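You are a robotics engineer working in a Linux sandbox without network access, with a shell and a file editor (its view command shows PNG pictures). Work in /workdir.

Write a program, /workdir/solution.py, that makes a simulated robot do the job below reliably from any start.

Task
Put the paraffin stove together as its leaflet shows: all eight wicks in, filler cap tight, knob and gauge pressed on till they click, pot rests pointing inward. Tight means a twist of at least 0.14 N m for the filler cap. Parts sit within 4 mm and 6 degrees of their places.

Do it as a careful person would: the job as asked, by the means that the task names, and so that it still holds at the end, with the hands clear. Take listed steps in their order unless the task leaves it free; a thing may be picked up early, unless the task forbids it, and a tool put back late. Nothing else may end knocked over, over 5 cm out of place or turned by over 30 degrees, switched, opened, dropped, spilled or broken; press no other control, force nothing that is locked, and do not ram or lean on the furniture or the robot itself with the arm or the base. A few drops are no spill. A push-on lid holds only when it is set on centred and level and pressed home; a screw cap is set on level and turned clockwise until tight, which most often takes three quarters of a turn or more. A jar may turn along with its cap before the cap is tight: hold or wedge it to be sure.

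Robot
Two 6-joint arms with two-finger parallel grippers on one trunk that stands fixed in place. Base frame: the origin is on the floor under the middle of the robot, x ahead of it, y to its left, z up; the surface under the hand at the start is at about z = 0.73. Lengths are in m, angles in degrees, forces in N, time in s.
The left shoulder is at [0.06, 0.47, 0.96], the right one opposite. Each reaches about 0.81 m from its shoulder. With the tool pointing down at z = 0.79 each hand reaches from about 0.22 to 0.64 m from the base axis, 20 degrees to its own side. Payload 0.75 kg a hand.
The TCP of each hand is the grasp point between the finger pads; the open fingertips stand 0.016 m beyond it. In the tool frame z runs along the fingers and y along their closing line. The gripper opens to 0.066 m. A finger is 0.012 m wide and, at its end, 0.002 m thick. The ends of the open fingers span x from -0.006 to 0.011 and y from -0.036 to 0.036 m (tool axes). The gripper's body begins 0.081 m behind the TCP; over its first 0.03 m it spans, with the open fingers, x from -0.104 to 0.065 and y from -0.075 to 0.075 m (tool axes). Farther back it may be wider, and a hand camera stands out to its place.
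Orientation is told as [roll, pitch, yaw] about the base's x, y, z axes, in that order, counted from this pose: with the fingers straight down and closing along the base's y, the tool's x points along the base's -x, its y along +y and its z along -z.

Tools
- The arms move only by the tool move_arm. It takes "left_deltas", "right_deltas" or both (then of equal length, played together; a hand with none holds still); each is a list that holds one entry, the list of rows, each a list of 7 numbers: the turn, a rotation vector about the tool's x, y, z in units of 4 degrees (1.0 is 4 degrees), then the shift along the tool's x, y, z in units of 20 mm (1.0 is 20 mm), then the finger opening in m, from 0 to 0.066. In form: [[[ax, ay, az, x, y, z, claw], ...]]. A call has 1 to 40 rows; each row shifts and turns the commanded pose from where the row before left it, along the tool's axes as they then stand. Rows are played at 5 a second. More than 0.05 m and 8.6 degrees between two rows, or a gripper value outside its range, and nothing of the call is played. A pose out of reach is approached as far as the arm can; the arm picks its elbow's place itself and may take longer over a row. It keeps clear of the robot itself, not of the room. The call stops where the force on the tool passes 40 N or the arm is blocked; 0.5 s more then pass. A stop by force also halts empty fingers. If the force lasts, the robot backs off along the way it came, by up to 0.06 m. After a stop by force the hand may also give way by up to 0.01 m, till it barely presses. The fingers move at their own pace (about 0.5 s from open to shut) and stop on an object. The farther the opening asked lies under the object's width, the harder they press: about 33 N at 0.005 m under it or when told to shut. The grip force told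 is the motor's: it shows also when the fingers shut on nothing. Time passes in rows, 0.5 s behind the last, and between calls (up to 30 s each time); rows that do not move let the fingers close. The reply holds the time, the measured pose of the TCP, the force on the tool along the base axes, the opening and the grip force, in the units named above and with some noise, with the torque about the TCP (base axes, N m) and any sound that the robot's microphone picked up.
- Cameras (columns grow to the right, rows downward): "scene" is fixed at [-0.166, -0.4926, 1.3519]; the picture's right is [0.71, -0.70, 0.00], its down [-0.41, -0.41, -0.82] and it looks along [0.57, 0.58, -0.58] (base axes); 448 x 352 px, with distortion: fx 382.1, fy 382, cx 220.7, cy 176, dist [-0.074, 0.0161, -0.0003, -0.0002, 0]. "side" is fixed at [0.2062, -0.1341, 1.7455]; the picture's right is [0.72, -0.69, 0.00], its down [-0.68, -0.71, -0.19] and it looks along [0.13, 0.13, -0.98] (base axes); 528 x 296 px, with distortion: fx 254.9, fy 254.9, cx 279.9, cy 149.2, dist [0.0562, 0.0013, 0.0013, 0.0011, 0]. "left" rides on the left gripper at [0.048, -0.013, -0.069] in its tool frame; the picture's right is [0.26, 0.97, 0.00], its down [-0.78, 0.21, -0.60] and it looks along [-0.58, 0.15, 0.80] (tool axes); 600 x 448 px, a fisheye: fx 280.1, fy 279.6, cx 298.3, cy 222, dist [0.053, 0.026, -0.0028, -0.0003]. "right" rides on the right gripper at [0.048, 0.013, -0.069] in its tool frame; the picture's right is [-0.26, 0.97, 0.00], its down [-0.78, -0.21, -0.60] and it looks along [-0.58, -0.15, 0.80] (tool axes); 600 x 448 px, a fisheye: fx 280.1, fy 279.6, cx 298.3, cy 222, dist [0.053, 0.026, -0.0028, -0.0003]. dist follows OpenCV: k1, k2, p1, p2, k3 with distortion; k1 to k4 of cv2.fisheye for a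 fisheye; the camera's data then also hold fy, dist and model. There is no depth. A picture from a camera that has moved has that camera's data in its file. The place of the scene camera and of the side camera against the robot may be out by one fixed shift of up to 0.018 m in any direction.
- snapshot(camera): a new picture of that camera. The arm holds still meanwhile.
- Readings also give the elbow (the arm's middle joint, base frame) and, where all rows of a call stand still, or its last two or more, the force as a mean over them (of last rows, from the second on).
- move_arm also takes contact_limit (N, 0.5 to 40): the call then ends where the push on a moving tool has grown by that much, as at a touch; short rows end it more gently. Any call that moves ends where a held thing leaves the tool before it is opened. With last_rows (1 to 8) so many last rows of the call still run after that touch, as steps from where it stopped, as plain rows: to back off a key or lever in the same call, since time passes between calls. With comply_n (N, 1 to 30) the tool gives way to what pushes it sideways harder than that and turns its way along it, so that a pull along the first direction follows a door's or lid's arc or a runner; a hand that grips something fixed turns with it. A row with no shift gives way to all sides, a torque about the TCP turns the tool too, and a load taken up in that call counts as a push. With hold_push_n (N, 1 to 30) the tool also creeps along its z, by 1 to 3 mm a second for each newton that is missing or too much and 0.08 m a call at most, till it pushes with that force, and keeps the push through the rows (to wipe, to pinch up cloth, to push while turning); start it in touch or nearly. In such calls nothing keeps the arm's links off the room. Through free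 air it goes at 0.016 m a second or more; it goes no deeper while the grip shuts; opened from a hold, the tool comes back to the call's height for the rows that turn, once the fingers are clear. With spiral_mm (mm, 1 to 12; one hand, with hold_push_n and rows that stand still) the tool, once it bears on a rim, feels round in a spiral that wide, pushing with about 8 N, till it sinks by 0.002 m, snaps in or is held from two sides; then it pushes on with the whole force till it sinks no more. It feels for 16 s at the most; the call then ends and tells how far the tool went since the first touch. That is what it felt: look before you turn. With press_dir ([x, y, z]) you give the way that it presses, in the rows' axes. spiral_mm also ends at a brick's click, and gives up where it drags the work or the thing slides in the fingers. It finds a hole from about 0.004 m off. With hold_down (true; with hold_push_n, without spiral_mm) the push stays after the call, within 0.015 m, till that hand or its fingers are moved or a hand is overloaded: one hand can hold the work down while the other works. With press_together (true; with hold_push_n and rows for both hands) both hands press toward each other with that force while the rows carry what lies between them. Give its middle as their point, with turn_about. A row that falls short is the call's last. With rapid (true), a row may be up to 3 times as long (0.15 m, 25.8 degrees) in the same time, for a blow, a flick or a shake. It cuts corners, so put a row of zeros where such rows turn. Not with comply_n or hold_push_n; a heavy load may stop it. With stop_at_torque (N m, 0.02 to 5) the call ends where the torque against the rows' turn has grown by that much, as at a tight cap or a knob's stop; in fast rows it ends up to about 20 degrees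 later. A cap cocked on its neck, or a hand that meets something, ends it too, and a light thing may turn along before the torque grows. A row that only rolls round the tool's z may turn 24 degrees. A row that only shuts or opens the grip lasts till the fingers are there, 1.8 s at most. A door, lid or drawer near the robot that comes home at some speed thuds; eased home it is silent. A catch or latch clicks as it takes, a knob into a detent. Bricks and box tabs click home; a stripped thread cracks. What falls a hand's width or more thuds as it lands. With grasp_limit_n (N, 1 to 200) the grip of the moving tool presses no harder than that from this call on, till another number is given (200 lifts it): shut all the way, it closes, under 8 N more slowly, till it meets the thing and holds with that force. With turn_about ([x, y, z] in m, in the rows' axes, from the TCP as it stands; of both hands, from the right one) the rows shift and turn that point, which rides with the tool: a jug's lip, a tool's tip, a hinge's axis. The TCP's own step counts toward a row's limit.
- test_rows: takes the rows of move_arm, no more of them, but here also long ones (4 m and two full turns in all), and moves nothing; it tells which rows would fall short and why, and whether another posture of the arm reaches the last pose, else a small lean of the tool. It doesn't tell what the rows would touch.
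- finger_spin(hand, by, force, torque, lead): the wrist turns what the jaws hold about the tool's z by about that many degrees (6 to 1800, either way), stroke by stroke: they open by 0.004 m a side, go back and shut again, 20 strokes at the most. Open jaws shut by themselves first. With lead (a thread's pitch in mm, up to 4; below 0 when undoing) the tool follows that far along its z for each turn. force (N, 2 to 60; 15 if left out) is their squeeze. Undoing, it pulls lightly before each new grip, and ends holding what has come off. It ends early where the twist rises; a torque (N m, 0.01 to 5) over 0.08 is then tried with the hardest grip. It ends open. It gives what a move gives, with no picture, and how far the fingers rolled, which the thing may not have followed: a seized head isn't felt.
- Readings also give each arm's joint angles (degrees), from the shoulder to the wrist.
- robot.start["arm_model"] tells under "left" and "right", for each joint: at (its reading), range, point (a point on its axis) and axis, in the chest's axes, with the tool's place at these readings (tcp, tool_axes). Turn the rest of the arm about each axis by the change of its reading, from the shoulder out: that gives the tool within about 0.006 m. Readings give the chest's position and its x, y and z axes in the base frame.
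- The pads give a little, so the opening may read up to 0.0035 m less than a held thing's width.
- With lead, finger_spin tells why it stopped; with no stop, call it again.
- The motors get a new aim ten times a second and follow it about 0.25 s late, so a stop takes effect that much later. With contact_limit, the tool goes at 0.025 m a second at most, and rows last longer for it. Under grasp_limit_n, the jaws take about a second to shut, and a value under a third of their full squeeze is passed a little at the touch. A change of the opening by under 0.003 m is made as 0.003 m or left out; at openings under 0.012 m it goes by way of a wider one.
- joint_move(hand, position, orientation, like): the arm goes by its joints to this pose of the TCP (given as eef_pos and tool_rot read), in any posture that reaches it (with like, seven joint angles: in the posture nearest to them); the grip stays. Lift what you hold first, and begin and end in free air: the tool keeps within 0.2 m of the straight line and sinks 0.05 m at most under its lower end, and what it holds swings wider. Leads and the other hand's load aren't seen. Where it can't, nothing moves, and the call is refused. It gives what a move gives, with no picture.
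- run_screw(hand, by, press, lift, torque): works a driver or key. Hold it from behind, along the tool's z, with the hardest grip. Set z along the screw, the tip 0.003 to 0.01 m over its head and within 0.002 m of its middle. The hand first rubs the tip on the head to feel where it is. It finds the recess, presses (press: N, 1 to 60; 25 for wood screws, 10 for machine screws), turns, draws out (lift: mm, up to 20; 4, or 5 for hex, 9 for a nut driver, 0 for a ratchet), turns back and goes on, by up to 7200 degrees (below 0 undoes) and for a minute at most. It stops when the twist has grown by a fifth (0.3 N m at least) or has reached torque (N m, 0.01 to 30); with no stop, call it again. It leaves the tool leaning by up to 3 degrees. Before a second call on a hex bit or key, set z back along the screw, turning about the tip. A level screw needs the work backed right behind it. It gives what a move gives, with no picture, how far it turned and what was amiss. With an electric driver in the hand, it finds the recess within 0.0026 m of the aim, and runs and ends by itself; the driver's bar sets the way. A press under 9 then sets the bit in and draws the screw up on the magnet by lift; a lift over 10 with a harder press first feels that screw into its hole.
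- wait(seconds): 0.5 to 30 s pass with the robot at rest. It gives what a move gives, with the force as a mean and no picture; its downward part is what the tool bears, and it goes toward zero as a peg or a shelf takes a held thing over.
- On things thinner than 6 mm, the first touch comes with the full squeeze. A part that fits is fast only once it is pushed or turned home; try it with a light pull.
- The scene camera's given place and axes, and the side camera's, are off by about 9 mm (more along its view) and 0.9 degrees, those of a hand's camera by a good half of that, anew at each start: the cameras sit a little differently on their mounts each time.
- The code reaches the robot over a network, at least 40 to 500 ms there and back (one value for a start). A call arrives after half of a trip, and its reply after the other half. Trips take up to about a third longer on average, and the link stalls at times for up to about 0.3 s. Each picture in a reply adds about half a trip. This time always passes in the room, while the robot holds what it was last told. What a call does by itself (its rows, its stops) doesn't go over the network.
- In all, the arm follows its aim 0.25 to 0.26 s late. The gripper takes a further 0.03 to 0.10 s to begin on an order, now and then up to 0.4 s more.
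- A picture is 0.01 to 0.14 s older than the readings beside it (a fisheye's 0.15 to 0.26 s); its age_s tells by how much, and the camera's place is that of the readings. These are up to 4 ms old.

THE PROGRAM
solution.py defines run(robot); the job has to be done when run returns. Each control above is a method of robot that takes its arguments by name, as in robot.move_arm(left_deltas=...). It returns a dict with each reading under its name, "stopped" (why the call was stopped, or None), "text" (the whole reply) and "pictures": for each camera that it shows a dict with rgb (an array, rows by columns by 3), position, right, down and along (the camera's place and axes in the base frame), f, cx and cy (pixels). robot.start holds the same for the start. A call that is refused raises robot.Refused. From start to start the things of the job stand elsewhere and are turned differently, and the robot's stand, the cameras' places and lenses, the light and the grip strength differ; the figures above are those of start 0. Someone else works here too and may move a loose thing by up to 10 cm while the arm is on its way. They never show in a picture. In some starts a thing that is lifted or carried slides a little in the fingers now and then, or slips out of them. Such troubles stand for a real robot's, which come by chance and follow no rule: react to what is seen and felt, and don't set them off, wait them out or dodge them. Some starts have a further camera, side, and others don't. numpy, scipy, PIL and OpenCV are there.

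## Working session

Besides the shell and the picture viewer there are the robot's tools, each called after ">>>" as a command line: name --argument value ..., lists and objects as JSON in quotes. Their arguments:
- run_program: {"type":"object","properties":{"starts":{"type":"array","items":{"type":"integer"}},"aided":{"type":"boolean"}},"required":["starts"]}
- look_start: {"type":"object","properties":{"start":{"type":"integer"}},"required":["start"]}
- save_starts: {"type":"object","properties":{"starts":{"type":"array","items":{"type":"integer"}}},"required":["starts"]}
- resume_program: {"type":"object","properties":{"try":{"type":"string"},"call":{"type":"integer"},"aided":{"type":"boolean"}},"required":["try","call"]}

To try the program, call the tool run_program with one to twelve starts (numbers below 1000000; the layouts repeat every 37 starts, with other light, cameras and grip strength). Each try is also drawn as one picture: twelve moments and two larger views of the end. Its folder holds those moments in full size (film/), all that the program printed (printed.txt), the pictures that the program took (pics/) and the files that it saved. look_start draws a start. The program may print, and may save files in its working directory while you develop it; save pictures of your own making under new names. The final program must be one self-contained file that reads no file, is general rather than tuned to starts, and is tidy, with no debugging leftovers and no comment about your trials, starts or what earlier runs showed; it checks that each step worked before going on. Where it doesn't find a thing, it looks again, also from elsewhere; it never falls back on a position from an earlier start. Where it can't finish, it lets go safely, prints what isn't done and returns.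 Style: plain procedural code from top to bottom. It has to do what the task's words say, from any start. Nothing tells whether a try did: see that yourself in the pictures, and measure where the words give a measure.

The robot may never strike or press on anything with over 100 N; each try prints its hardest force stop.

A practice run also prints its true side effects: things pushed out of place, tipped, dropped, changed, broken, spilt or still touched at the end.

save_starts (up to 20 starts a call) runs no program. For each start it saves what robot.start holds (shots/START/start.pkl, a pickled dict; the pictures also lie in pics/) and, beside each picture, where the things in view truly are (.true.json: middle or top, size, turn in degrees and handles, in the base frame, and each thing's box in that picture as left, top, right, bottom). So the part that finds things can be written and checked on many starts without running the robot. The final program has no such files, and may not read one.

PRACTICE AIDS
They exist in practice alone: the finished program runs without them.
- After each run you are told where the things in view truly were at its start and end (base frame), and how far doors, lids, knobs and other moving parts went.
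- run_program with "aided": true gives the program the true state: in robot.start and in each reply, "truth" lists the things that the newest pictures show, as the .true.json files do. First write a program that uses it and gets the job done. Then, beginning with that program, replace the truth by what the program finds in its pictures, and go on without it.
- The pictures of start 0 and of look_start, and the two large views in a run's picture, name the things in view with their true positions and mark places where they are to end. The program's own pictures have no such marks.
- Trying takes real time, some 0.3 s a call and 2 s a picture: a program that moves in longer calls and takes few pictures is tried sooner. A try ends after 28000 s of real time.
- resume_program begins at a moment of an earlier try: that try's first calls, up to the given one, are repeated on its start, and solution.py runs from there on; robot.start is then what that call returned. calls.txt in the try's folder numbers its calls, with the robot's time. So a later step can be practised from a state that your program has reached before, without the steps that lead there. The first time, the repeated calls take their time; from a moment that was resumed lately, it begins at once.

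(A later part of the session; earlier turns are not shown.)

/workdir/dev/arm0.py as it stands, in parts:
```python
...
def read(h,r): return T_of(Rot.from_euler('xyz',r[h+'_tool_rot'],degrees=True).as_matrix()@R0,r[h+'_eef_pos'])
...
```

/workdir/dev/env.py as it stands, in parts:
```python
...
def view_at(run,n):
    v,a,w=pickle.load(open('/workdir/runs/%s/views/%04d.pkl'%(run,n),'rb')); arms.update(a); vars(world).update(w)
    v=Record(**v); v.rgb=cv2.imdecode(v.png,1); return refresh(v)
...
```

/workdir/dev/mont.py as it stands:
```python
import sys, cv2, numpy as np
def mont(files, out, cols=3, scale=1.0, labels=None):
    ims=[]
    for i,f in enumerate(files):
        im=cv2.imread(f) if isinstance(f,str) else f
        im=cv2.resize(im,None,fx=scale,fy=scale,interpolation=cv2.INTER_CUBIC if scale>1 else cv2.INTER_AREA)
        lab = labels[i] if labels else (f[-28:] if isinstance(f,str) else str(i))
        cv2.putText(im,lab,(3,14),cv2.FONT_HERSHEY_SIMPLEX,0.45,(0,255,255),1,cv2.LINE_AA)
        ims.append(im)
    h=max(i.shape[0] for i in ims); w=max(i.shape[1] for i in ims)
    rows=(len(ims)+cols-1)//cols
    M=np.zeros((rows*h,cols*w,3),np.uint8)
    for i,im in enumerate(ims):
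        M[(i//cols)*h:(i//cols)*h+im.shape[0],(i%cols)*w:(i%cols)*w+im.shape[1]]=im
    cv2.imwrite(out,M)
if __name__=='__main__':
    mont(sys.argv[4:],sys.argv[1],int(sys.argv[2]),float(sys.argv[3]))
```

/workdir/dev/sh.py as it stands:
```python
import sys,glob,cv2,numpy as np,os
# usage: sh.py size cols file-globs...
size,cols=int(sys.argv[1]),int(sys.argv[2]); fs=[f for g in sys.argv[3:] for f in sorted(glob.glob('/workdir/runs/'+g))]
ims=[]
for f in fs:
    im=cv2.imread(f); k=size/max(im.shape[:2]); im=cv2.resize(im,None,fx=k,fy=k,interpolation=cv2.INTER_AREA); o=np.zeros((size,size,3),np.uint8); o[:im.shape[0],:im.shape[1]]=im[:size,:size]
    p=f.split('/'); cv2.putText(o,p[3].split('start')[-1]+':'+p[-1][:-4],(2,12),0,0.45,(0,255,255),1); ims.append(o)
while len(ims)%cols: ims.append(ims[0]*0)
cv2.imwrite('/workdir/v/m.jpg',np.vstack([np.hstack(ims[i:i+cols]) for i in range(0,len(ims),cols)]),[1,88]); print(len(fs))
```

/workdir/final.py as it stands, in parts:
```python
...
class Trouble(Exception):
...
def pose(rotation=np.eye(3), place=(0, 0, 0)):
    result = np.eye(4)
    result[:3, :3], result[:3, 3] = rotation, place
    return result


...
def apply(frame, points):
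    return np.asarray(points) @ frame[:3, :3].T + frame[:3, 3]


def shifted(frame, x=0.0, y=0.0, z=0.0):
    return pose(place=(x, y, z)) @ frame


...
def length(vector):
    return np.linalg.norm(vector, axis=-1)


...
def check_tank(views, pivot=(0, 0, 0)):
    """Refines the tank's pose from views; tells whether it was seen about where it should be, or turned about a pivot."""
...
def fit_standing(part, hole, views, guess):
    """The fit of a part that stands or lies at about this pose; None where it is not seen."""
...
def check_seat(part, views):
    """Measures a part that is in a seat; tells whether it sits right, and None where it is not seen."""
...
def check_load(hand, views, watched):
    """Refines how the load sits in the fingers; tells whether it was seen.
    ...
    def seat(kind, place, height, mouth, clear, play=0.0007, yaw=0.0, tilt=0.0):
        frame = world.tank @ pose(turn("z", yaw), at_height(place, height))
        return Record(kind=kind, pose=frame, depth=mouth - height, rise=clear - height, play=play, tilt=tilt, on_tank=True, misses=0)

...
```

View /workdir/v/m.jpg

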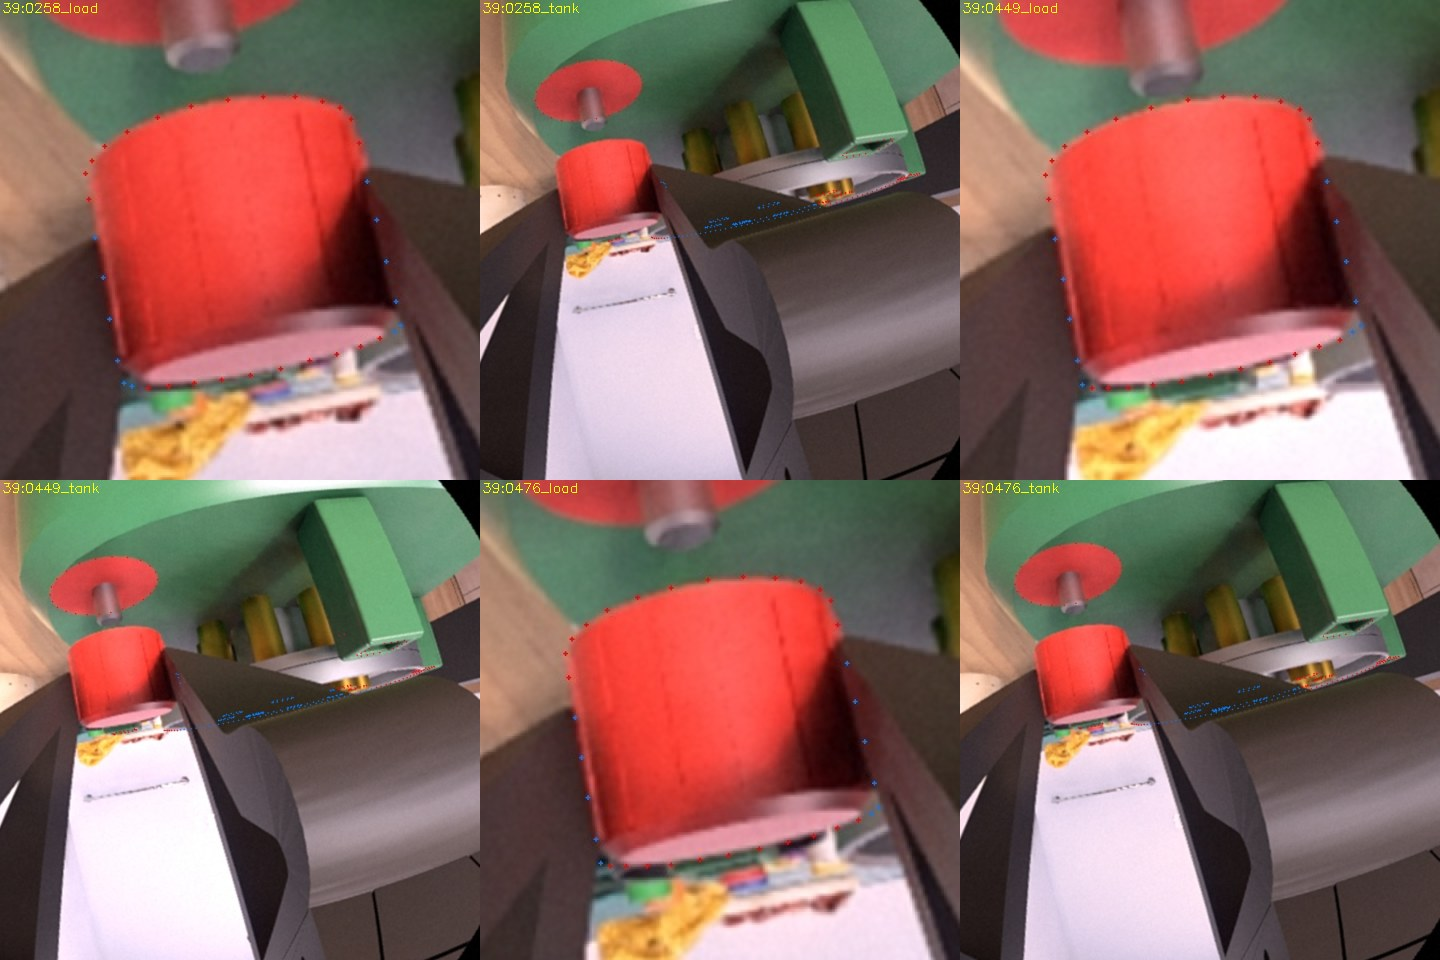

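View /workdir/runs/044_start39/film.png

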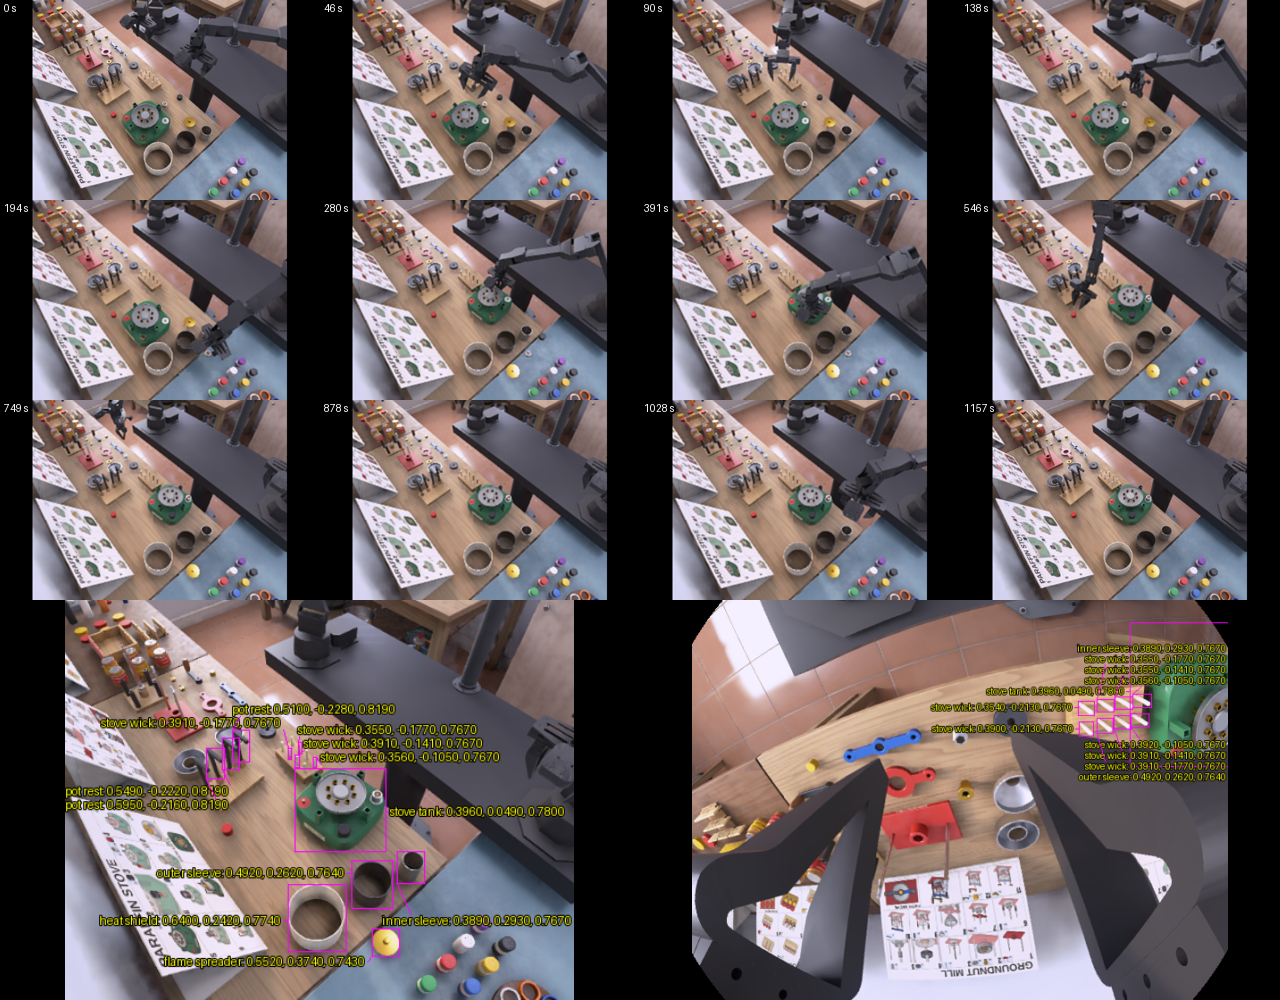

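```bash
cd /workdir; cat dev/lg.sh; dev/lg.sh 044_start37 160 182 | cut -c1-170; echo; dev/lg.sh 044_start37 900 960 | grep -v "      step" | cut -c1-170; echo; dev/lg.sh 044_start38 57 64| cut -c1-170; echo; dev/lg.sh 044_start42 465 478 | cut -c1-170
```

```text
#!/bin/bash
# lg.sh run from to [extra grep -v patterns]
awk -v a=${2:-58} -v b=${3:-99999} '$1+0>=a && $1+0<=b' /workdir/runs/$1/log.txt | grep -v -e settle -e ' step ' -e route -e 'anchor' -e twist -e 'at grasp' -e lifted ${4:+-e "$4"} | sed 's/truth-est/te/; s/  */ /g; s/; the comman.*//; s/STOP stopped in row//' | cut -c1-150
 160 tank 0.93/163 [-0.6 1. -0.3 -0.2]
 160 haul [0.412 0.012 0.412 0.012 0.353 0.004]
 160 pull left [0.412 0.012] [-0.059 -0.008] [-0. -0.084 0.067] lean 0
 162 tank 0.91/163 [ 0.219 -0.064 0.444 -0.017]
 166 pulled [-60.1 -4.6 -0. ] [ 6.6 -4.3 -7.4] 0.0172
 170 tank 0.92/183 [ 1.6 -2.1 3.9 -0.4]
 170 haul [0.355 0.013 0.355 0.013 0.355 0.013]
 170 hop cap left cost 4.4 [0. 0. 0.009] lean 10 from [0.472 0.287] to [ 0.286 -0.054] goal [ 0.286 -0.054]
 172 part cap 0.89/32 [ 0. -0. -0. -0.142 -0.469 -0.008] 
 175 width 0.0307
 179 load cap 0.96/22 [ 0.4 -2.1 0.1 0.2 0.2 0.2] 
 179 tank 0.55/24 [ 0.572 0.329 0.553 -0.313]
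 179 TROUBLE the tank is not where it was

 905 load pot rest 0.59/132 [ 0.044 -0.828 -0.004 0.576 0.166 -0.005] te [-1.3 1.2 1.9] tilt 1
 905 tank 0.64/553 [-0.251 0.528 0.179 0.097]
 939 lowered in 32 [-0.7 -0.3 -1.5] mouth 39.0 [-0.4 0. 1.8]
 948 tank 0.63/564 [ 0.112 -0.216 -0.001 -0.142]
 948 seat pot rest 0.67/249 [-0.2 1. -0.2 -0.7 -0.6 -1.6] te [-2.3 1.4 1.3] tilt 2
 948 hop pot rest right cost 13.6 [0. 0. 0.113] lean 60 from [ 0.631 -0.258] to [ 0.354 -0.071] goal [ 0.354 -0.071]
 954 part pot rest 0.74/292 [ 1.5 -0.2 1. 1.3 -2.8 -0.6] te [-211.9 243.8 42.5] tilt 1
 954 TROUBLE the right hand does not get at the pot rest's place

 57 calibration [0.9 1.5 1.7 2.4 1.5 2.6 3.4 2.3 1.6 0.9 1.2 1.1 0.7 1.2 1.7 1.2 1.3 2.2 1.2] (array([ 1.58572638, -0.05126265, -0.00508333, -3.296678
 57 racks [0.54, 0.64]
 57 haul [0.598 0.027 0.598 0.027 0.388 0.033]
 57 hop flame spreader left cost 4.0 [0. 0. 0.019] lean 0 from [0.416 0.07 ] to [0.518 0.301] goal [0.518 0.301]
 59 part flame spreader 0.89/33 [-0. -0. 0. 0.8 1.7 -0.1] te [-4.8 1.3 0.1] tilt 0
 63 width 0.0000
 63 TROUBLE the fingers missed the flame spreader

 469 lowered in 19 [-0.486 0.248 0.05 ] mouth 44.0 [-5.6 -7.7 0.4]
 472 tank 0.67/168 [ 0.081 -0.14 0.093 -0.326]
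 472 seat wick 0.88/15 [ 0.1 -0.2 0. 0.1 -0. -2. ] te [-5.7 -3.6 2. ] tilt 0
 472 hop wick right cost 4.8 [0. 0. 0.054] lean 20 from [ 0.345 -0.096] to [0.305 0.095] goal [0.305 0.095]
 474 part wick 0.69/20 [ 1.3 -1. -0. 3.1 -7.3 0. ] te [ -7.4 -13.7 -0. ] tilt 0
 477 width 0.0000
 477 TROUBLE the fingers missed the wick
```

```bash
cd /workdir; cat dev/hops.py; python3 dev/hops.py 044 "kn" | cut -c1-200; python3 dev/hops.py 044 "ga" | cut -c1-200;  python3 dev/hops.py 044 "ca" | cut -c1-200
```

```text
import sys,glob,re
# one token per hop: kind hand lean : number of lowerings ; troubles
for run in sorted(glob.glob('/workdir/runs/%s_*'%sys.argv[1]),key=lambda r:int(r.split('start')[1])):
    out=[]
    for l in open(run+'/log.txt'):
        m=re.match(r'\s*(\d+) hop (\w+).*? (left|right) cost.*lean (\d+)',l)
        if m: out.append([m[2][:2]+m[3][0]+m[4],0,m[1]])
        elif 'lowered' in l: out[-1][1]+=1
        elif 'TROUBLE' in l: out.append(['<%s:%s>'%(l.split()[0],l.split('TROUBLE')[1].strip()[:46]),0,''])
        elif 'STOP' in l and 'torque' not in l: out.append(['<%s:STOP %s>'%(l.split()[0],l.split('STOP')[1].strip()[:46]),0,''])
    print(run.split('start')[1],' '.join((t if t[0]=='<' else '%s@%s*%d'%(t,c,n)) for t,n,c in out if n!=1 or t[0]=='<' or t[:2] in sys.argv[2:]))
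37 oul0@57*0 <59:the outer sleeve is not where it was> knl10@112*1 cal10@170*0 <179:the tank is not where it was> <298:STOP stopped in row 4 (right> knl10@338*1 por60@948*0 <954:the right hand does no
38 fll0@57*0 <63:the fingers missed the flame spreader> knl0@128*1 <260:STOP stopped in row 3 (right> knl0@306*2
39 <204:STOP stopped in row 6 (left h> knr50@248*0 <258:the tank is not where it was> knr50@301*0 <311:the tank is not where it was> knr50@371*0 <380:the tank is not where it was> knr50@440*3 <476:the
40 <203:STOP stopped in row 5 (left h> gal0@216*2 knl0@268*2
41 <192:STOP stopped in row 9 (left h> knl0@240*2
42 knl10@102*1 <233:STOP stopped in row 7 (left h> gal0@244*2 knl10@292*1 wir20@472*0 <477:the fingers missed the wick>
43 knl0@72*1 <190:STOP stopped in row 7 (left h> gal10@216*2 knl0@262*1
44 knl0@57*1 <164:STOP stopped in row 6 (right> knl0@207*1 por52@912*2
1000 knl0@88*1 inl10@145*0 <154:the left arm was stopped: dropped> inl20@188*0 <195:the inner sleeve is not where it was> inl10@243*0 <250:the inner sleeve is not where it was> inl0@298*0 <305:the inn
1001 inl0@135*0 <143:the left arm was stopped: dropped> inl10@177*0 <192:the left arm was stopped: dropped> oul0@272*0 <280:the left arm was stopped: dropped> hel0@343*0 <351:the left arm was stopped:
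1002 inl0@134*0 <142:the left arm was stopped: dropped> inl10@176*0 <192:the left arm was stopped: dropped> inl10@242*0 <249:the inner sleeve is not where it was> inl20@297*0 <304:the inner sleeve is 
1003 inl0@71*0 <79:the left arm was stopped: dropped> inl10@113*0 <125:the fingers missed the inner sleeve> inl10@175*0 <190:the left arm was stopped: dropped> inr10@277*0 <283:the inner sleeve is not
37 oul0@57*0 <59:the outer sleeve is not where it was> cal10@170*0 <179:the tank is not where it was> <298:STOP stopped in row 4 (right> gar0@306*1 por60@948*0 <954:the right hand does not get at the 
38 fll0@57*0 <63:the fingers missed the flame spreader> <260:STOP stopped in row 3 (right> gar10@270*1 knl0@306*2
39 gal0@73*1 <204:STOP stopped in row 6 (left h> gal0@212*1 knr50@248*0 <258:the tank is not where it was> knr50@301*0 <311:the tank is not where it was> knr50@371*0 <380:the tank is not where it was>
40 gal0@87*1 <203:STOP stopped in row 5 (left h> gal0@216*2 knl0@268*2
41 <192:STOP stopped in row 9 (left h> gar10@204*1 knl0@240*2
42 gal0@117*1 <233:STOP stopped in row 7 (left h> gal0@244*2 wir20@472*0 <477:the fingers missed the wick>
43 <190:STOP stopped in row 7 (left h> gar10@200*1 gal10@216*2
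44 <164:STOP stopped in row 6 (right> gar20@172*1 por52@912*2
1000 inl10@145*0 <154:the left arm was stopped: dropped> inl20@188*0 <195:the inner sleeve is not where it was> inl10@243*0 <250:the inner sleeve is not where it was> inl0@298*0 <305:the inner sleeve 
1001 gal0@73*1 inl0@135*0 <143:the left arm was stopped: dropped> inl10@177*0 <192:the left arm was stopped: dropped> oul0@272*0 <280:the left arm was stopped: dropped> hel0@343*0 <351:the left arm wa
1002 gal0@89*1 inl0@134*0 <142:the left arm was stopped: dropped> inl10@176*0 <192:the left arm was stopped: dropped> inl10@242*0 <249:the inner sleeve is not where it was> inl20@297*0 <304:the inner 
1003 inl0@71*0 <79:the left arm was stopped: dropped> inl10@113*0 <125:the fingers missed the inner sleeve> inl10@175*0 <190:the left arm was stopped: dropped> inr10@277*0 <283:the inner sleeve is not
37 oul0@57*0 <59:the outer sleeve is not where it was> cal10@93*1 cal10@170*0 <179:the tank is not where it was> cal0@225*1 <298:STOP stopped in row 4 (right> por60@948*0 <954:the right hand does not 
38 fll0@57*0 <63:the fingers missed the flame spreader> car0@112*1 car0@187*1 <260:STOP stopped in row 3 (right> knl0@306*2
39 cal10@57*1 cal10@133*1 <204:STOP stopped in row 6 (left h> knr50@248*0 <258:the tank is not where it was> knr50@301*0 <311:the tank is not where it was> knr50@371*0 <380:the tank is not where it wa
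40 cal0@72*1 cal0@133*1 <203:STOP stopped in row 5 (left h> gal0@216*2 knl0@268*2
41 cal10@87*1 cal0@123*1 <192:STOP stopped in row 9 (left h> knl0@240*2
42 cal0@87*1 cal0@163*1 <233:STOP stopped in row 7 (left h> gal0@244*2 wir20@472*0 <477:the fingers missed the wick>
43 car0@118*1 <190:STOP stopped in row 7 (left h> gal10@216*2
44 cal10@95*1 <164:STOP stopped in row 6 (right> por52@912*2
1000 car0@72*1 inl10@145*0 <154:the left arm was stopped: dropped> inl20@188*0 <195:the inner sleeve is not where it was> inl10@243*0 <250:the inner sleeve is not where it was> inl0@298*0 <305:the inn
1001 cal10@57*1 inl0@135*0 <143:the left arm was stopped: dropped> inl10@177*0 <192:the left arm was stopped: dropped> oul0@272*0 <280:the left arm was stopped: dropped> hel0@343*0 <351:the left arm w
1002 cal0@73*1 inl0@134*0 <142:the left arm was stopped: dropped> inl10@176*0 <192:the left arm was stopped: dropped> inl10@242*0 <249:the inner sleeve is not where it was> inl20@297*0 <304:the inner 
1003 inl0@71*0 <79:the left arm was stopped: dropped> inl10@113*0 <125:the fingers missed the inner sleeve> inl10@175*0 <190:the left arm was stopped: dropped> cal10@240*1 inr10@277*0 <283:the inner s
```

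```bash
cd /workdir; python3 dev/sh.py 400 3 '044_start37/show/0179_tank*' '044_start38/show/0059*' '044_start42/show/0474*' '044_start38/show/0128*' '044_start40/show/0268*' '044_start40/show/0216*' ; dev/lg.sh 044_start38 63 112 | head -30; dev/lg.sh 044_start37 954 1100 | head -40;  dev/lg.sh 044_start42 477 530 | head -30
```

```text
8
 63 width 0.0000
 63 TROUBLE the fingers missed the flame spreader
 97 tank 0.80/1163 [ 0.008 0.152 0.047 -0.261]
 97 part wick 0.99/86 [-0.643 0.4 0. 0.453 -0.74 -0.133] te [-3.3 2.1 0.1] tilt 0
 97 part wick 0.96/71 [-0.319 0.335 -0. -0.111 0.073 -0.066] te [-3.2 1.7 0.1] tilt 0
 97 part wick 0.90/74 [ 0.355 0.631 0. -0.256 0.469 -0.077] te [-3. 2.3 0.1] tilt 0
 97 part wick 0.87/76 [-0.106 -0.116 0. 0.359 -0.45 -0.08 ] te [-4.1 2.3 0.1] tilt 0
 97 part wick 0.89/77 [-0.308 0.045 0. -0.204 0.016 -0.095] te [-3.5 2.8 0.1] tilt 0
 97 part wick 0.97/84 [ 0.283 0.051 -0. 0.129 0.5 -0.138] te [-3.5 2.2 0.1] tilt 0
 97 part wick 0.86/64 [ 0.738 0.692 0.002 -0.759 0.502 0.009] te [-2.9 2. -0. ] tilt 0
 97 part wick 0.78/68 [ 1.5 0.4 -0. 0. 1.1 -0. ] te [-3.8 1.3 0. ] tilt 0
 97 part pot rest 0.85/215 [-1. -0.3 -1.3 0.3 0.2 -0.2] te [-44.9 0.1 0.5] tilt 3
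 97 part pot rest 0.88/269 [-0.4 -0.3 -0.7 1.2 0.2 -0.3] te [-2.9 3.4 0.7] tilt 3
 97 part pot rest 0.78/193 [-0.3 -0. -1.8 0.9 -0.4 -0.7] te [-3.7 2.8 1.1] tilt 3
 97 part pot rest 0.78/235 [ 0.1 -0.3 -1.2 1.4 0.4 -0.5] te [-3.6 2.2 0.8] tilt 3
 97 again: cap [-1.3 0.7]
 97 again: gauge [0. 0.]
 97 again: knob [-1. -1.]
 97 again: inner sleeve [-0.5 -0.5]
 97 again: outer sleeve [ 0.7 -1.3]
 97 again: heat shield [ 0.5 -1.5]
 97 again: flame spreader [40. 66.]
 97 haul [0.598 0.027 0.598 0.027 0.388 0.033]
 97 hop flame spreader left cost 4.7 [0. 0. 0.019] lean 10 from [0.457 0.138] to [0.518 0.301] goal [0.518 0.301]
 100 part flame spreader 1.00/37 [-0. -0. 0. 0.7 1.6 -0.1] te [-5.5 0.6 0.1] tilt 0
 103 width 0.0123
 107 load flame spreader 0.96/26 [ 0.3 -0.8 -0. 0.1 0. -1.6] te [-6.5 2.8 1.3] tilt 0
 109 lowered in 0 [-0.95 0.623 -0.103] mouth 0.0 [-3. 1.9 2.2]
 112 part flame spreader 1.00/37 [ 0. -0. 0. -1. 0. -0.1] te [-5.5 2.6 0.1] tilt 0
 112 haul [0.598 0.027 0.598 0.027 0.388 0.033]
 954 part pot rest 0.74/292 [ 1.5 -0.2 1. 1.3 -2.8 -0.6] te [-211.9 243.8 42.5] tilt 1
 954 TROUBLE the right hand does not get at the pot rest's place
 986 tank 0.65/780 [-0.185 -0.102 0.077 -0.51 ]
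 986 part pot rest 0.91/339 [-0.141 -0.181 -0.074 0.097 -0.138 -0.317] te [-211.9 243.9 42.7] tilt 1
 986 part pot rest 0.86/557 [ 0.5 0. 0.1 -0.1 1.3 -0. ] te [-211.3 244.2 42.7] tilt 1
 986 part pot rest 0.26/163 [-3.1 1. 1.3 -2.1 -5.5 -0.1] te [-170.1 256.8 41.9] tilt 1
 986 part pot rest 0.29/179 [-0.4 -0.4 -1. -0.3 -1. -0.1] te [-128.3 268.8 41.3] tilt 1
 986 part pot rest 0.30/177 [-0.7 0.7 0.2 -2.7 -3.3 -0.1] te [-89.5 279.9 41.7] tilt 1
 986 part pot rest 0.62/322 [ 3.2 -2.2 -3.6 0.9 1. -0.1] te [-195.2 270.2 40.7] tilt 1
 986 part pot rest 0.25/137 [ 2.5 1.5 10.3 -2.3 0.1 -0.1] te [-151.3 288.8 42. ] tilt 1
 986 part pot rest 0.27/136 [-1. 3.4 3. -4.9 -2.1 -0.1] te [-109.8 300.2 42.9] tilt 1
 986 part pot rest 0.29/156 [ 0.3 1.1 1.5 -14.4 -6.1 0.1] te [-79.5 301.3 41. ] tilt 1
 986 part pot rest 0.48/318 [ 1.6 -6.3 -13.4 1.9 0.3 -0.2] te [-218.5 288.2 39.2] tilt 1
 986 part pot rest 0.23/139 [ 1.3 0.1 -1. -7.2 19.3 0. ] te [-197.1 295. 41. ] tilt 1
 986 part pot rest 0.25/163 [ -1.1 2.3 -12.5 -0.8 1.6 0.2] te [-139.1 320.5 42.2] tilt 1
 986 part pot rest 0.23/147 [ 2.1 -1. 4.9 -0.5 3.5 -0.1] te [-102.4 326.4 41.1] tilt 1
 986 part pot rest 0.57/375 [-3. -3.5 1.2 -0.5 -0.8 -0.4] te [-238.7 259.5 40.4] tilt 1
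 986 part pot rest 0.32/203 [-2.7 9.8 -9.7 11.9 2.9 0.1] te [-223.2 267. 47.5] tilt 1
 986 part pot rest 0.25/155 [ 1.2 1.8 3.6 -6.8 2. 0.1] te [-154.2 285.9 41.7] tilt 1
 986 part pot rest 0.26/172 [-4.3 -1.8 -2.2 5.6 -3.4 0.1] te [-121.6 294.8 41. ] tilt 1
 986 seat pot rest 0.25/79 [ 1. -1.4 1.6 5.6 -10.1 0.1] te [48.6 56.4 -0.2] tilt 1
 986 part pot rest 0.74/584 [ 0.9 -0. 0. 0. 2.1 -0.2] te [-211. 244.2 43. ] tilt 1
 986 part pot rest 0.33/211 [ 2.5 -3.4 11. 2.5 1.7 -0.9] te [-110.5 397.8 37.9] tilt 1
 986 part pot rest 0.31/176 [ 0.9 0.1 1.8 -1.2 1.2 -4.5] te [-46.2 437.4 60.5] tilt 1
 986 part pot rest 0.34/210 [ 5.3 4.8 -9.6 -6.7 9.8 -16.8] te [-131.8 365.9 32. ] tilt 1
 986 part pot rest 0.32/196 [ 0.4 -0.6 -0.9 1.4 2.2 -2.3] te [-54.8 452.3 87. ] tilt 1
 986 part pot rest 0.38/191 [ -0.1 -2.7 -0.4 7.6 1.1 -23.3] te [ 2.8 435.5 43.6] tilt 1
 986 again: pot rest [ 0.633 -0.256 0.744] [-0.013 0.047 0.999] True
 986 hop pot rest right cost 14.5 [0. 0. 0.113] lean 68 from [ 0.633 -0.256] to [ 0.354 -0.07 ] goal [ 0.354 -0.07 ]
 992 part pot rest 0.88/349 [-0.175 0.045 0.092 -0.077 -0.745 -0.084] te [-211.8 244. 42.8] tilt 1
 994 part pot rest 0.86/412 [ 0.025 -0.021 0.144 0.121 0.007 0.029] te [-211.7 244. 42.8] tilt 1
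 999 width 0.0091
1001 watch 36 0.25
1009 load pot rest 0.91/98 [-0.4 -0. 0. 0.1 -1.1 1.7] te [ 58.3 60.1 -65.4] tilt 1
1009 tank 0.65/193 [-0.2 -0.8 -0.4 1.2]
1029 lowered in 18 [0.044 0.216 0.895] mouth 39.0 [ 0. -2.6 1.8]
1038 tank 0.58/451 [-0.133 0.932 0.345 -0.287]
1038 seat pot rest 0.71/271 [-0. -0.4 0.5 0.5 0.1 -1.6] te [60.1 60.3 1.8] tilt 1
 477 width 0.0000
 477 TROUBLE the fingers missed the wick
 511 tank 0.77/877 [-0.078 0.239 -0.023 -0.307]
 511 part wick 0.97/84 [ 0.4 0.1 0. -2.4 9.8 -0.1] te [-7. -3.1 0.1] tilt 0
 511 part wick 0.83/72 [ 1. 0.2 -0. -1. 1.2 -0.1] te [-7.4 -2.4 0.1] tilt 0
 511 part wick 0.99/74 [ 0.4 -0.2 -0. 1. -0.1 -0.1] te [-7.1 -2.8 0.1] tilt 0
 511 part wick 0.94/82 [ 0.6 -4.1 -0. -0.3 -0.6 -0.1] te [-6.9 -2.6 0.1] tilt 5
 511 part pot rest 0.74/206 [-0.3 -0.7 -2. -0.9 0.3 -1.1] te [-46.8 12.3 1.1] tilt 3
 511 part pot rest 0.87/201 [ 0.1 0.3 -2.1 -0.3 0.6 -1. ] te [-7.6 -3.2 1.5] tilt 3
 511 part pot rest 0.86/192 [ 0. 0.8 -2. 0.5 -0.3 -1. ] te [-7. -3.3 1.8] tilt 3
 511 part pot rest 0.84/248 [-0.1 -0.1 -2.1 3.1 -0. -0.8] te [-7.6 -3.5 1.3] tilt 3
 511 again: inner sleeve [-0.5 -2.5]
 511 again: outer sleeve [-1.3 -1.3]
 511 again: heat shield [0.5 0.5]
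 511 again: flame spreader [0. 0.]
 511 part wick 0.93/135 [-0.199 -0.272 0. 0.37 -0.302 -0.177] te [-7.1 -2.8 0.3] tilt 5
 511 part wick 0.24/35 [ 2. 0.1 0. -6.1 -3.4 -0. ] te [-5.3 27.1 0. ] tilt 0
 511 part wick 0.23/33 [ 3.1 -0.7 0. -4.5 -3.9 0. ] te [ 4. 61.3 0. ] tilt 0
 511 part wick 0.31/46 [ 0.7 4.2 -0.1 -3.2 -2.7 -0.1] te [ 0.6 23.1 0.2] tilt 5
 511 part wick 0.36/53 [ 1.4 5.4 0.1 -8.4 3. -0.1] te [ 5.2 67.1 0.3] tilt 5
 511 seat wick 0.37/19 [-0. -0.1 0. -3.8 5.2 0. ] te [14.9 22.9 -0. ] tilt 0
 511 seat wick 0.37/19 [-0.4 0. 0. -4. 4.4 0. ] te [10.3 48.6 -0. ] tilt 0
 511 seat wick 0.28/19 [-0.7 -0.5 0. -3.7 7.4 0. ] te [42.4 26.4 -0. ] tilt 0
 511 seat wick 0.24/19 [-0.6 0.2 0. -0.4 2. -0. ] te [11.9 17.9 0. ] tilt 0
 511 again: wick [ 0.344 -0.098 0.736] [ 0.03 -0.059 0.998] True
 511 hop wick left cost 5.5 [0. 0. 0.054] lean 30 from [ 0.344 -0.098] to [0.305 0.096] goal [0.305 0.096]
 514 part wick 1.00/29 [-0.9 -0.1 0. 2.4 -0.3 -0. ] te [-6.9 -5.1 0.1] tilt 5
 517 width 0.0066
 525 load wick 0.86/31 [ 0.241 -0.643 0.085 0.522 0.041 -0.052] te [-5.6 -4.3 0.3] tilt 1
 525 tank 0.83/453 [ 0.059 0.725 -0.683 -0.628]
```

View /workdir/v/m.jpg

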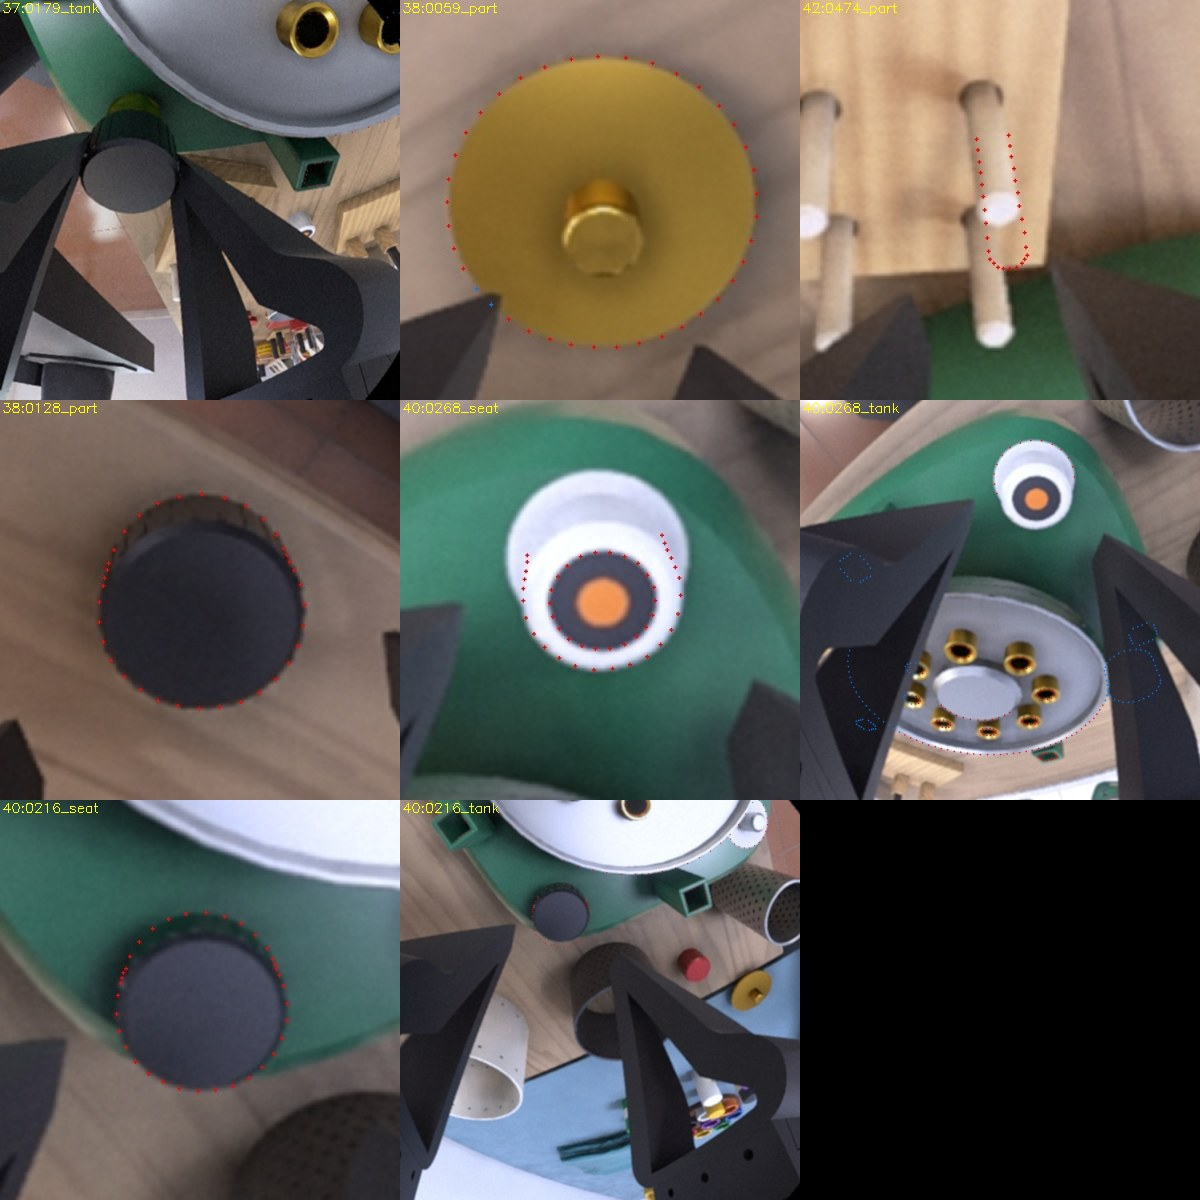

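```bash
cd /workdir; ls runs | sed 's/_start.*//' | sort | uniq -c | tail -22 | tr '\n' ' '; cat > dev/wk.py <<'EOF'
import re,glob,sys,numpy as np
for run in sorted(glob.glob('/workdir/runs/0[34]*')):
    try: L=open(run+'/log.txt').read().split('\n')
    except: continue
    E=[];arm=None
    for l in L:
        if ' hop ' in l: arm=l if 'hop wick' in l else None
        elif arm and 'part wick' in l and 'truth-est' in l:
            v=np.array(re.findall(r'\[([^\]]*)\]',l)[1].split(),float); c=np.array(re.findall(r'\[([^\]]*)\]',l)[0].split(),float)
            E.append((int(l.split()[0]),v,c,l.split()[3],arm.split()[3][0])); arm=None
    if len(E)>3:
        b=np.median([e[1] for e in E],axis=0)
        print(run[14:],' '.join('%d%s:%.1f(%.1f)'%(e[0],e[4],np.hypot(*(e[1]-b)[:2]),np.hypot(*e[2][3:5])) for e in E))
EOF
python3 dev/wk.py
```

```text
      1 023       1 024       1 025       1 026       1 027       3 028       1 029       4 030       1 031       1 032       1 033       1 034      12 035       1 036       1 037       1 038       1 039       1 040      12 041      12 042      12 043      12 044 030_start0 260r:1.1(1.8) 282r:0.2(3.0) 301r:0.2(2.2) 320r:0.4(3.4) 345r:0.8(3.1) 363r:0.5(5.7) 381r:0.2(5.2) 400r:0.6(8.2)
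030_start7 237r:0.7(2.0) 259r:0.7(1.9) 279r:0.1(2.6) 298r:0.6(5.5) 321r:0.3(4.6) 337r:0.4(4.2) 355r:0.9(6.4) 373r:0.4(7.6)
035_start12 236l:0.1(1.7) 256l:1.7(2.6) 294l:0.5(2.5) 313l:0.3(1.4) 331l:0.1(1.6) 349l:0.2(0.7) 370l:1.3(0.8) 388l:0.1(1.7)
035_start14 243l:1.4(2.0) 261l:1.1(1.7) 279l:0.2(1.3) 300l:0.7(0.5) 317l:0.6(1.1) 335l:0.7(1.0) 354l:1.4(0.9) 373l:1.5(0.7)
035_start15 362r:1.2(0.6) 381r:0.0(1.1) 400r:0.4(0.5) 422r:0.2(1.0) 446r:0.2(1.8) 497r:20.7(10.1) 546l:16.0(13.6)
035_start16 289r:1.6(0.7) 307r:0.7(1.5) 328r:0.9(0.2) 346r:1.3(0.8) 362r:0.6(3.2) 381r:0.4(1.3) 397r:1.0(1.6) 416r:1.2(1.9)
035_start19 270l:0.8(0.5) 288l:0.6(0.1) 307l:1.2(0.8) 327l:0.1(0.4) 345l:0.2(0.8) 365l:0.3(0.4) 383l:0.6(1.5) 400l:0.4(1.4)
035_start20 229r:0.7(0.8) 252r:0.4(1.1) 272r:0.7(2.4) 295r:0.9(1.0) 315r:0.2(1.6) 334r:1.0(3.6) 353r:0.7(1.6) 371r:1.2(2.2) 423r:1.1(1.4)
035_start21 395r:1.3(1.5) 416r:1.4(0.4) 440l:1.1(2.2) 459r:1.1(3.2) 479l:0.5(1.3) 500r:1.2(2.0) 519l:0.8(1.7) 536l:1.8(1.1)
035_start22 287r:0.4(2.4) 308r:1.4(0.6) 332l:2.8(2.2) 351r:0.9(2.5) 373r:0.4(0.6) 392r:0.9(0.3) 412l:1.1(2.7) 434r:1.8(2.9)
035_start23 282r:1.0(1.0) 305r:0.2(0.9) 326r:0.0(1.2) 344r:0.1(2.1) 364r:0.3(2.1) 383r:1.3(3.9) 402r:1.4(1.5) 421r:1.1(2.0)
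041_start13 262r:0.5(2.2) 304r:0.6(2.3) 343r:0.5(0.3) 385r:0.9(3.4) 423r:0.4(0.5) 462r:0.5(4.0) 502r:0.8(2.6) 540r:1.0(1.0)
041_start25 356r:0.5(0.7) 398r:0.7(1.7) 438r:0.9(2.8) 474r:0.5(2.9) 511r:0.3(2.5) 548r:0.3(3.3) 584r:1.0(0.9) 620r:0.2(1.1)
041_start26 594l:0.7(1.6) 635l:0.8(0.5) 673l:0.3(1.3) 712r:1.3(2.2) 749l:0.3(1.3) 788l:0.3(1.0) 828l:0.4(0.3) 865l:0.7(0.2)
041_start27 306r:0.4(0.6) 345r:1.3(1.1) 377r:0.4(0.9) 414r:0.9(0.4) 453r:0.3(0.4) 489r:0.5(0.7) 530r:1.4(1.0) 578r:0.7(1.6) 615r:0.4(1.9)
041_start29 306r:0.4(1.8) 342r:0.7(0.5) 384l:0.7(1.4) 421r:0.8(1.9) 462l:1.0(2.4) 505r:0.7(0.3) 546l:1.1(2.6) 586r:0.8(2.9)
041_start30 319r:0.1(3.0) 357r:0.9(1.5) 395r:0.0(1.1) 433l:0.9(3.5) 474r:1.0(2.3) 513r:0.9(2.3) 555r:0.2(1.8) 593r:0.4(1.3)
041_start31 319r:0.6(1.6) 357r:0.5(1.0) 394r:1.0(2.1) 431r:0.9(0.6) 469r:0.2(1.1) 506r:0.5(0.9) 541r:0.0(0.8) 581r:0.7(0.6)
041_start32 333r:0.5(0.7) 370r:1.4(2.3) 409r:0.2(2.1) 449r:0.6(1.3) 487r:0.4(2.3) 526r:0.7(1.0) 567r:0.2(2.8) 604r:0.8(2.0)
041_start33 296l:0.5(1.6) 331l:0.3(2.4) 366l:0.1(1.2) 405l:0.4(0.9) 437l:0.2(0.9) 476l:0.6(0.4) 513l:0.9(0.5) 550l:0.6(0.9)
041_start34 387l:1.2(1.9) 418l:1.9(0.6) 453l:0.3(0.9) 488l:0.4(0.9) 520l:0.8(1.1) 568l:0.3(0.5) 602l:2.1(1.9) 641l:0.5(1.6)
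041_start35 313r:0.1(0.6) 348r:0.3(1.9) 387r:0.5(1.8) 426r:0.5(1.2) 461r:0.2(2.4) 505r:0.2(0.5) 542r:0.7(2.0) 579r:0.2(3.2)
041_start9 380r:1.6(1.3) 414r:0.4(3.3) 449r:1.0(2.5) 486r:0.5(1.6) 523r:0.1(1.0) 561r:0.6(0.7) 597r:0.1(0.7) 636r:0.1(1.1)
044_start37 378r:1.6(1.8) 417r:1.3(0.8) 455r:0.5(1.2) 495r:0.2(1.8) 533r:0.5(0.9) 571r:0.2(1.1) 608r:1.1(1.4) 648r:0.6(0.5)
044_start38 359r:0.5(0.7) 404r:0.8(1.5) 443r:0.6(3.9) 483r:0.4(1.9) 521r:0.2(1.6) 558r:0.6(1.7) 598r:0.9(0.7) 636r:1.0(1.0)
044_start40 321r:0.6(2.0) 359l:2.1(2.2) 397r:0.3(1.7) 443l:0.5(3.0) 481r:0.9(1.6) 518l:1.4(4.2) 558l:0.9(1.5) 591l:0.9(0.6)
044_start41 288r:1.0(0.7) 327r:0.6(1.4) 364r:0.3(2.5) 403r:0.4(1.3) 443r:0.9(4.1) 484r:0.1(4.4) 530r:0.4(0.6) 574r:0.2(0.5)
044_start42 327r:0.7(1.7) 364r:0.9(1.9) 403l:2.2(2.4) 437r:0.7(1.7) 474r:10.6(7.9) 514l:2.0(2.4) 555r:0.3(1.4) 593r:1.2(1.2) 630r:0.8(1.6)
044_start43 296l:1.1(2.9) 329r:2.7(2.9) 369l:0.3(0.5) 405l:1.6(2.1) 439l:0.6(0.8) 475l:0.4(0.6) 509l:0.7(1.7) 548l:0.2(1.2)
044_start44 246r:0.2(2.7) 287r:0.6(2.1) 325r:0.1(0.5) 363r:0.7(3.4) 399r:1.0(2.3) 441r:0.1(2.3) 481r:0.7(2.5) 519r:0.6(0.6)
```

```bash
cd /workdir; cat > dev/t8.py <<'EOF'
from env import *
import re
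def cases():
    for run in sorted(glob.glob('/workdir/runs/04[14]*')):
        L=open(run+'/log.txt').read().split('\n'); arm=None; E=[]
        for l in L:
            if ' hop ' in l: arm=l if 'hop wick' in l else None
            elif arm and 'part wick' in l and 'truth-est' in l: E.append(int(l.split()[0])); arm=None
        if len(E)>3: yield run[14:],E
variants={'far':[(0.0036, 0.0616, "any", "far"), (0.0036, 0.0004, "any", "near")],
 'all':[(0.0036, 0.0616, "any", "all"), (0.0036, 0.0004, "any", "near")],
 'light':[(0.0036, 0.0616, "light", "all"), (0.0036, 0.0004, "any", "near")],
 'mix':[(0.0036, 0.0616, "any", "far"),(0.0036, 0.0616, "light", "near"), (0.0036, 0.0004, "any", "near")]}
res={k:[] for k in variants}
rng=np.random.default_rng(0)
for run,E in cases():
    R={k:[] for k in variants}
    for n in E:
        v=view_at(run,n); part=world.wanted
        T=[t for t in v.truth if t['name']=='stove wick']
        c=apply(part.pose,[0,0,.031]); t=min(T,key=lambda t:length(t['centre']-c))
        for rep in range(2):
            off=rng.normal(size=2)*0.002*rep
            for k,r in variants.items():
                SHAPES['wick'].rings=r
                f=fit_standing(part,part.hole,[v],shifted(part.pose,*off))
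                R[k].append(np.r_[(t['centre']-apply(f.pose,[0,0,.031]))[:2]*1000,f.share,f.count] if f else np.full(4,np.nan))
    for k in R:
        a=np.array(R[k]); a[:,:2]-=np.nanmedian(a[:,:2],axis=0); res[k].append(a)
    print(run,*['%s %.1f'%(k,np.nanmax(length(res[k][-1][:,:2]))) for k in R],flush=True)
for k in res:
    a=np.concatenate(res[k]); e=length(a[:,:2]); print(k,len(a),'nan',np.isnan(e).sum(),'med %.2f p90 %.2f'%(np.nanmedian(e),np.nanpercentile(e,90)),'>3:',(e>3).sum(),'share',np.nanmean(a[:,2]),np.nanmin(a[:,2]))
EOF
cd dev; time python3 t8.py
```

```text
Traceback (most recent call last):
  File "/workdir/dev/t8.py", line 21, in <module>
    c=apply(part.pose,[0,0,.031]); t=min(T,key=lambda t:length(t['centre']-c))
            ^^^^^^^^^
AttributeError: 'NoneType' object has no attribute 'pose'

real	0m1.145s
user	0m0.680s
sys	0m0.222s
```

```bash
cd /workdir/dev; sed -i "s/v=view_at(run,n); part=world.wanted/v=view_at(run,n); part=min([p for p in world.parts if p.kind=='wick' and not p.fitted],key=lambda p:length(apply(p.pose,[0,0,.0545])-apply(v.tool,[0.0036,0,.057])))\n        for p in world.parts: p.fallen=False/" t8.py; time python3 t8.py
```

```text
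041_start13 far 1.0 all 1.0 light 0.9 mix 0.9
041_start25 far 1.0 all 1.8 light 1.8 mix 1.8
041_start26 far 1.4 all 2.0 light 3.1 mix 1.9
041_start27 far 3.7 all 1.3 light 1.3 mix 1.2
041_start29 far 1.3 all 1.6 light 1.7 mix 1.5
041_start30 far 1.0 all 1.6 light 1.5 mix 1.5
041_start31 far 1.0 all 1.0 light 1.0 mix 1.0
041_start32 far 1.5 all 1.4 light 1.4 mix 1.4
041_start33 far 0.9 all 0.9 light 1.1 mix 1.1
041_start34 far 2.2 all 2.1 light 2.1 mix 2.3
041_start35 far 1.0 all 1.0 light 1.0 mix 0.9
041_start9 far 1.6 all 1.6 light 1.6 mix 1.6
044_start37 far 1.5 all 1.6 light 1.5 mix 1.5
044_start38 far 1.0 all 1.0 light 1.0 mix 1.0
044_start40 far 2.3 all 2.4 light 2.8 mix 2.3
044_start41 far 1.1 all 1.0 light 1.0 mix 1.0
044_start42 far 10.6 all 2.5 light 2.6 mix 2.5
044_start43 far 2.7 all 2.7 light 2.7 mix 2.6
044_start44 far 1.0 all 1.4 light 1.3 mix 1.3
far 308 nan 3 med 0.58 p90 1.20 >3: 2 share 0.9055134727718108 0.5517241379310345
all 308 nan 3 med 0.60 p90 1.35 >3: 0 share 0.8639274304502951 0.5263157894736842
light 308 nan 4 med 0.64 p90 1.33 >3: 2 share 0.8561100920865464 0.5263157894736842
mix 308 nan 3 med 0.60 p90 1.36 >3: 0 share 0.8581745680106335 0.5263157894736842
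real	1m44.906s
user	1m40.124s
sys	0m0.597s
```

```bash
cd /workdir/dev; cat > t9.py <<'EOF'
from env import *
import re,os,copy
variants={'far':[(0.0036, 0.0616, "any", "far"), (0.0036, 0.0004, "any", "near")],
 'all':[(0.0036, 0.0616, "any", "all"), (0.0036, 0.0004, "any", "near")]}
out=[];seat=[]
import env
_fp=env.fit_part; last=[None]
def fp(*a):
    last[0]=_fp(*a); return last[0]
env.fit_part=fp
for run in sorted(glob.glob('/workdir/runs/044*')):
    r=run[14:]
    for l in open(run+'/log.txt'):
        if 'load wick' in l:
            n=int(l.split()[0]); V=[view_at(r,k) for k in (n-4,n-2,n) if os.path.exists(run+'/views/%04d.pkl'%k)]
            h=V[-1].hand; held=arms[h].held.copy(); row=[]
            for k,rr in variants.items():
                SHAPES['wick'].rings=rr; arms[h].held=held.copy(); ok=check_load(h,V if len(V)>2 else V[-1:],[])
                row+=[*(arms[h].held[:3,3]*1000),last[0].share if ok else 0]
            out.append(row)
        if 'seat wick' in l:
            n=int(l.split()[0]); v=view_at(r,n); p=world.wanted; row=[]
            if not(p and p.hole and p.hole.on_tank): continue
            check_tank([v]); p0=p.pose.copy()
            for k,rr in variants.items():
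                SHAPES['wick'].rings=rr; p.pose=p0.copy(); ok=check_seat(p,[v]); row+=[-1 if ok is None else ok,last[0].share if last[0] else 0,(p.pose-p.hole.pose)[2,3]*1000]
            seat.append(row)
a=np.array(out); d=length(a[:,:3]-a[:,4:7]); print(len(a),'foot diff',np.percentile(d,[50,90,100]),'share',a[:,3].mean(),a[:,7].mean(),a[:,3].min(),a[:,7].min())
s=np.array(seat,float); print(len(s),(s[:,0]==1).sum(),(s[:,3]==1).sum(),s.mean(0),s.std(0))
EOF
time python3 t9.py
```

```text
56 foot diff [0.05 0.28 8.04] share 0.7965331034298743 0.758996873442915 0.0 0.0
57 56 57 [ 0.96  0.9  -1.48  1.    0.89 -1.72] [0.26 0.14 1.04 0.   0.08 0.9 ]
real	0m31.600s
user	0m29.598s
sys	0m0.555s
```

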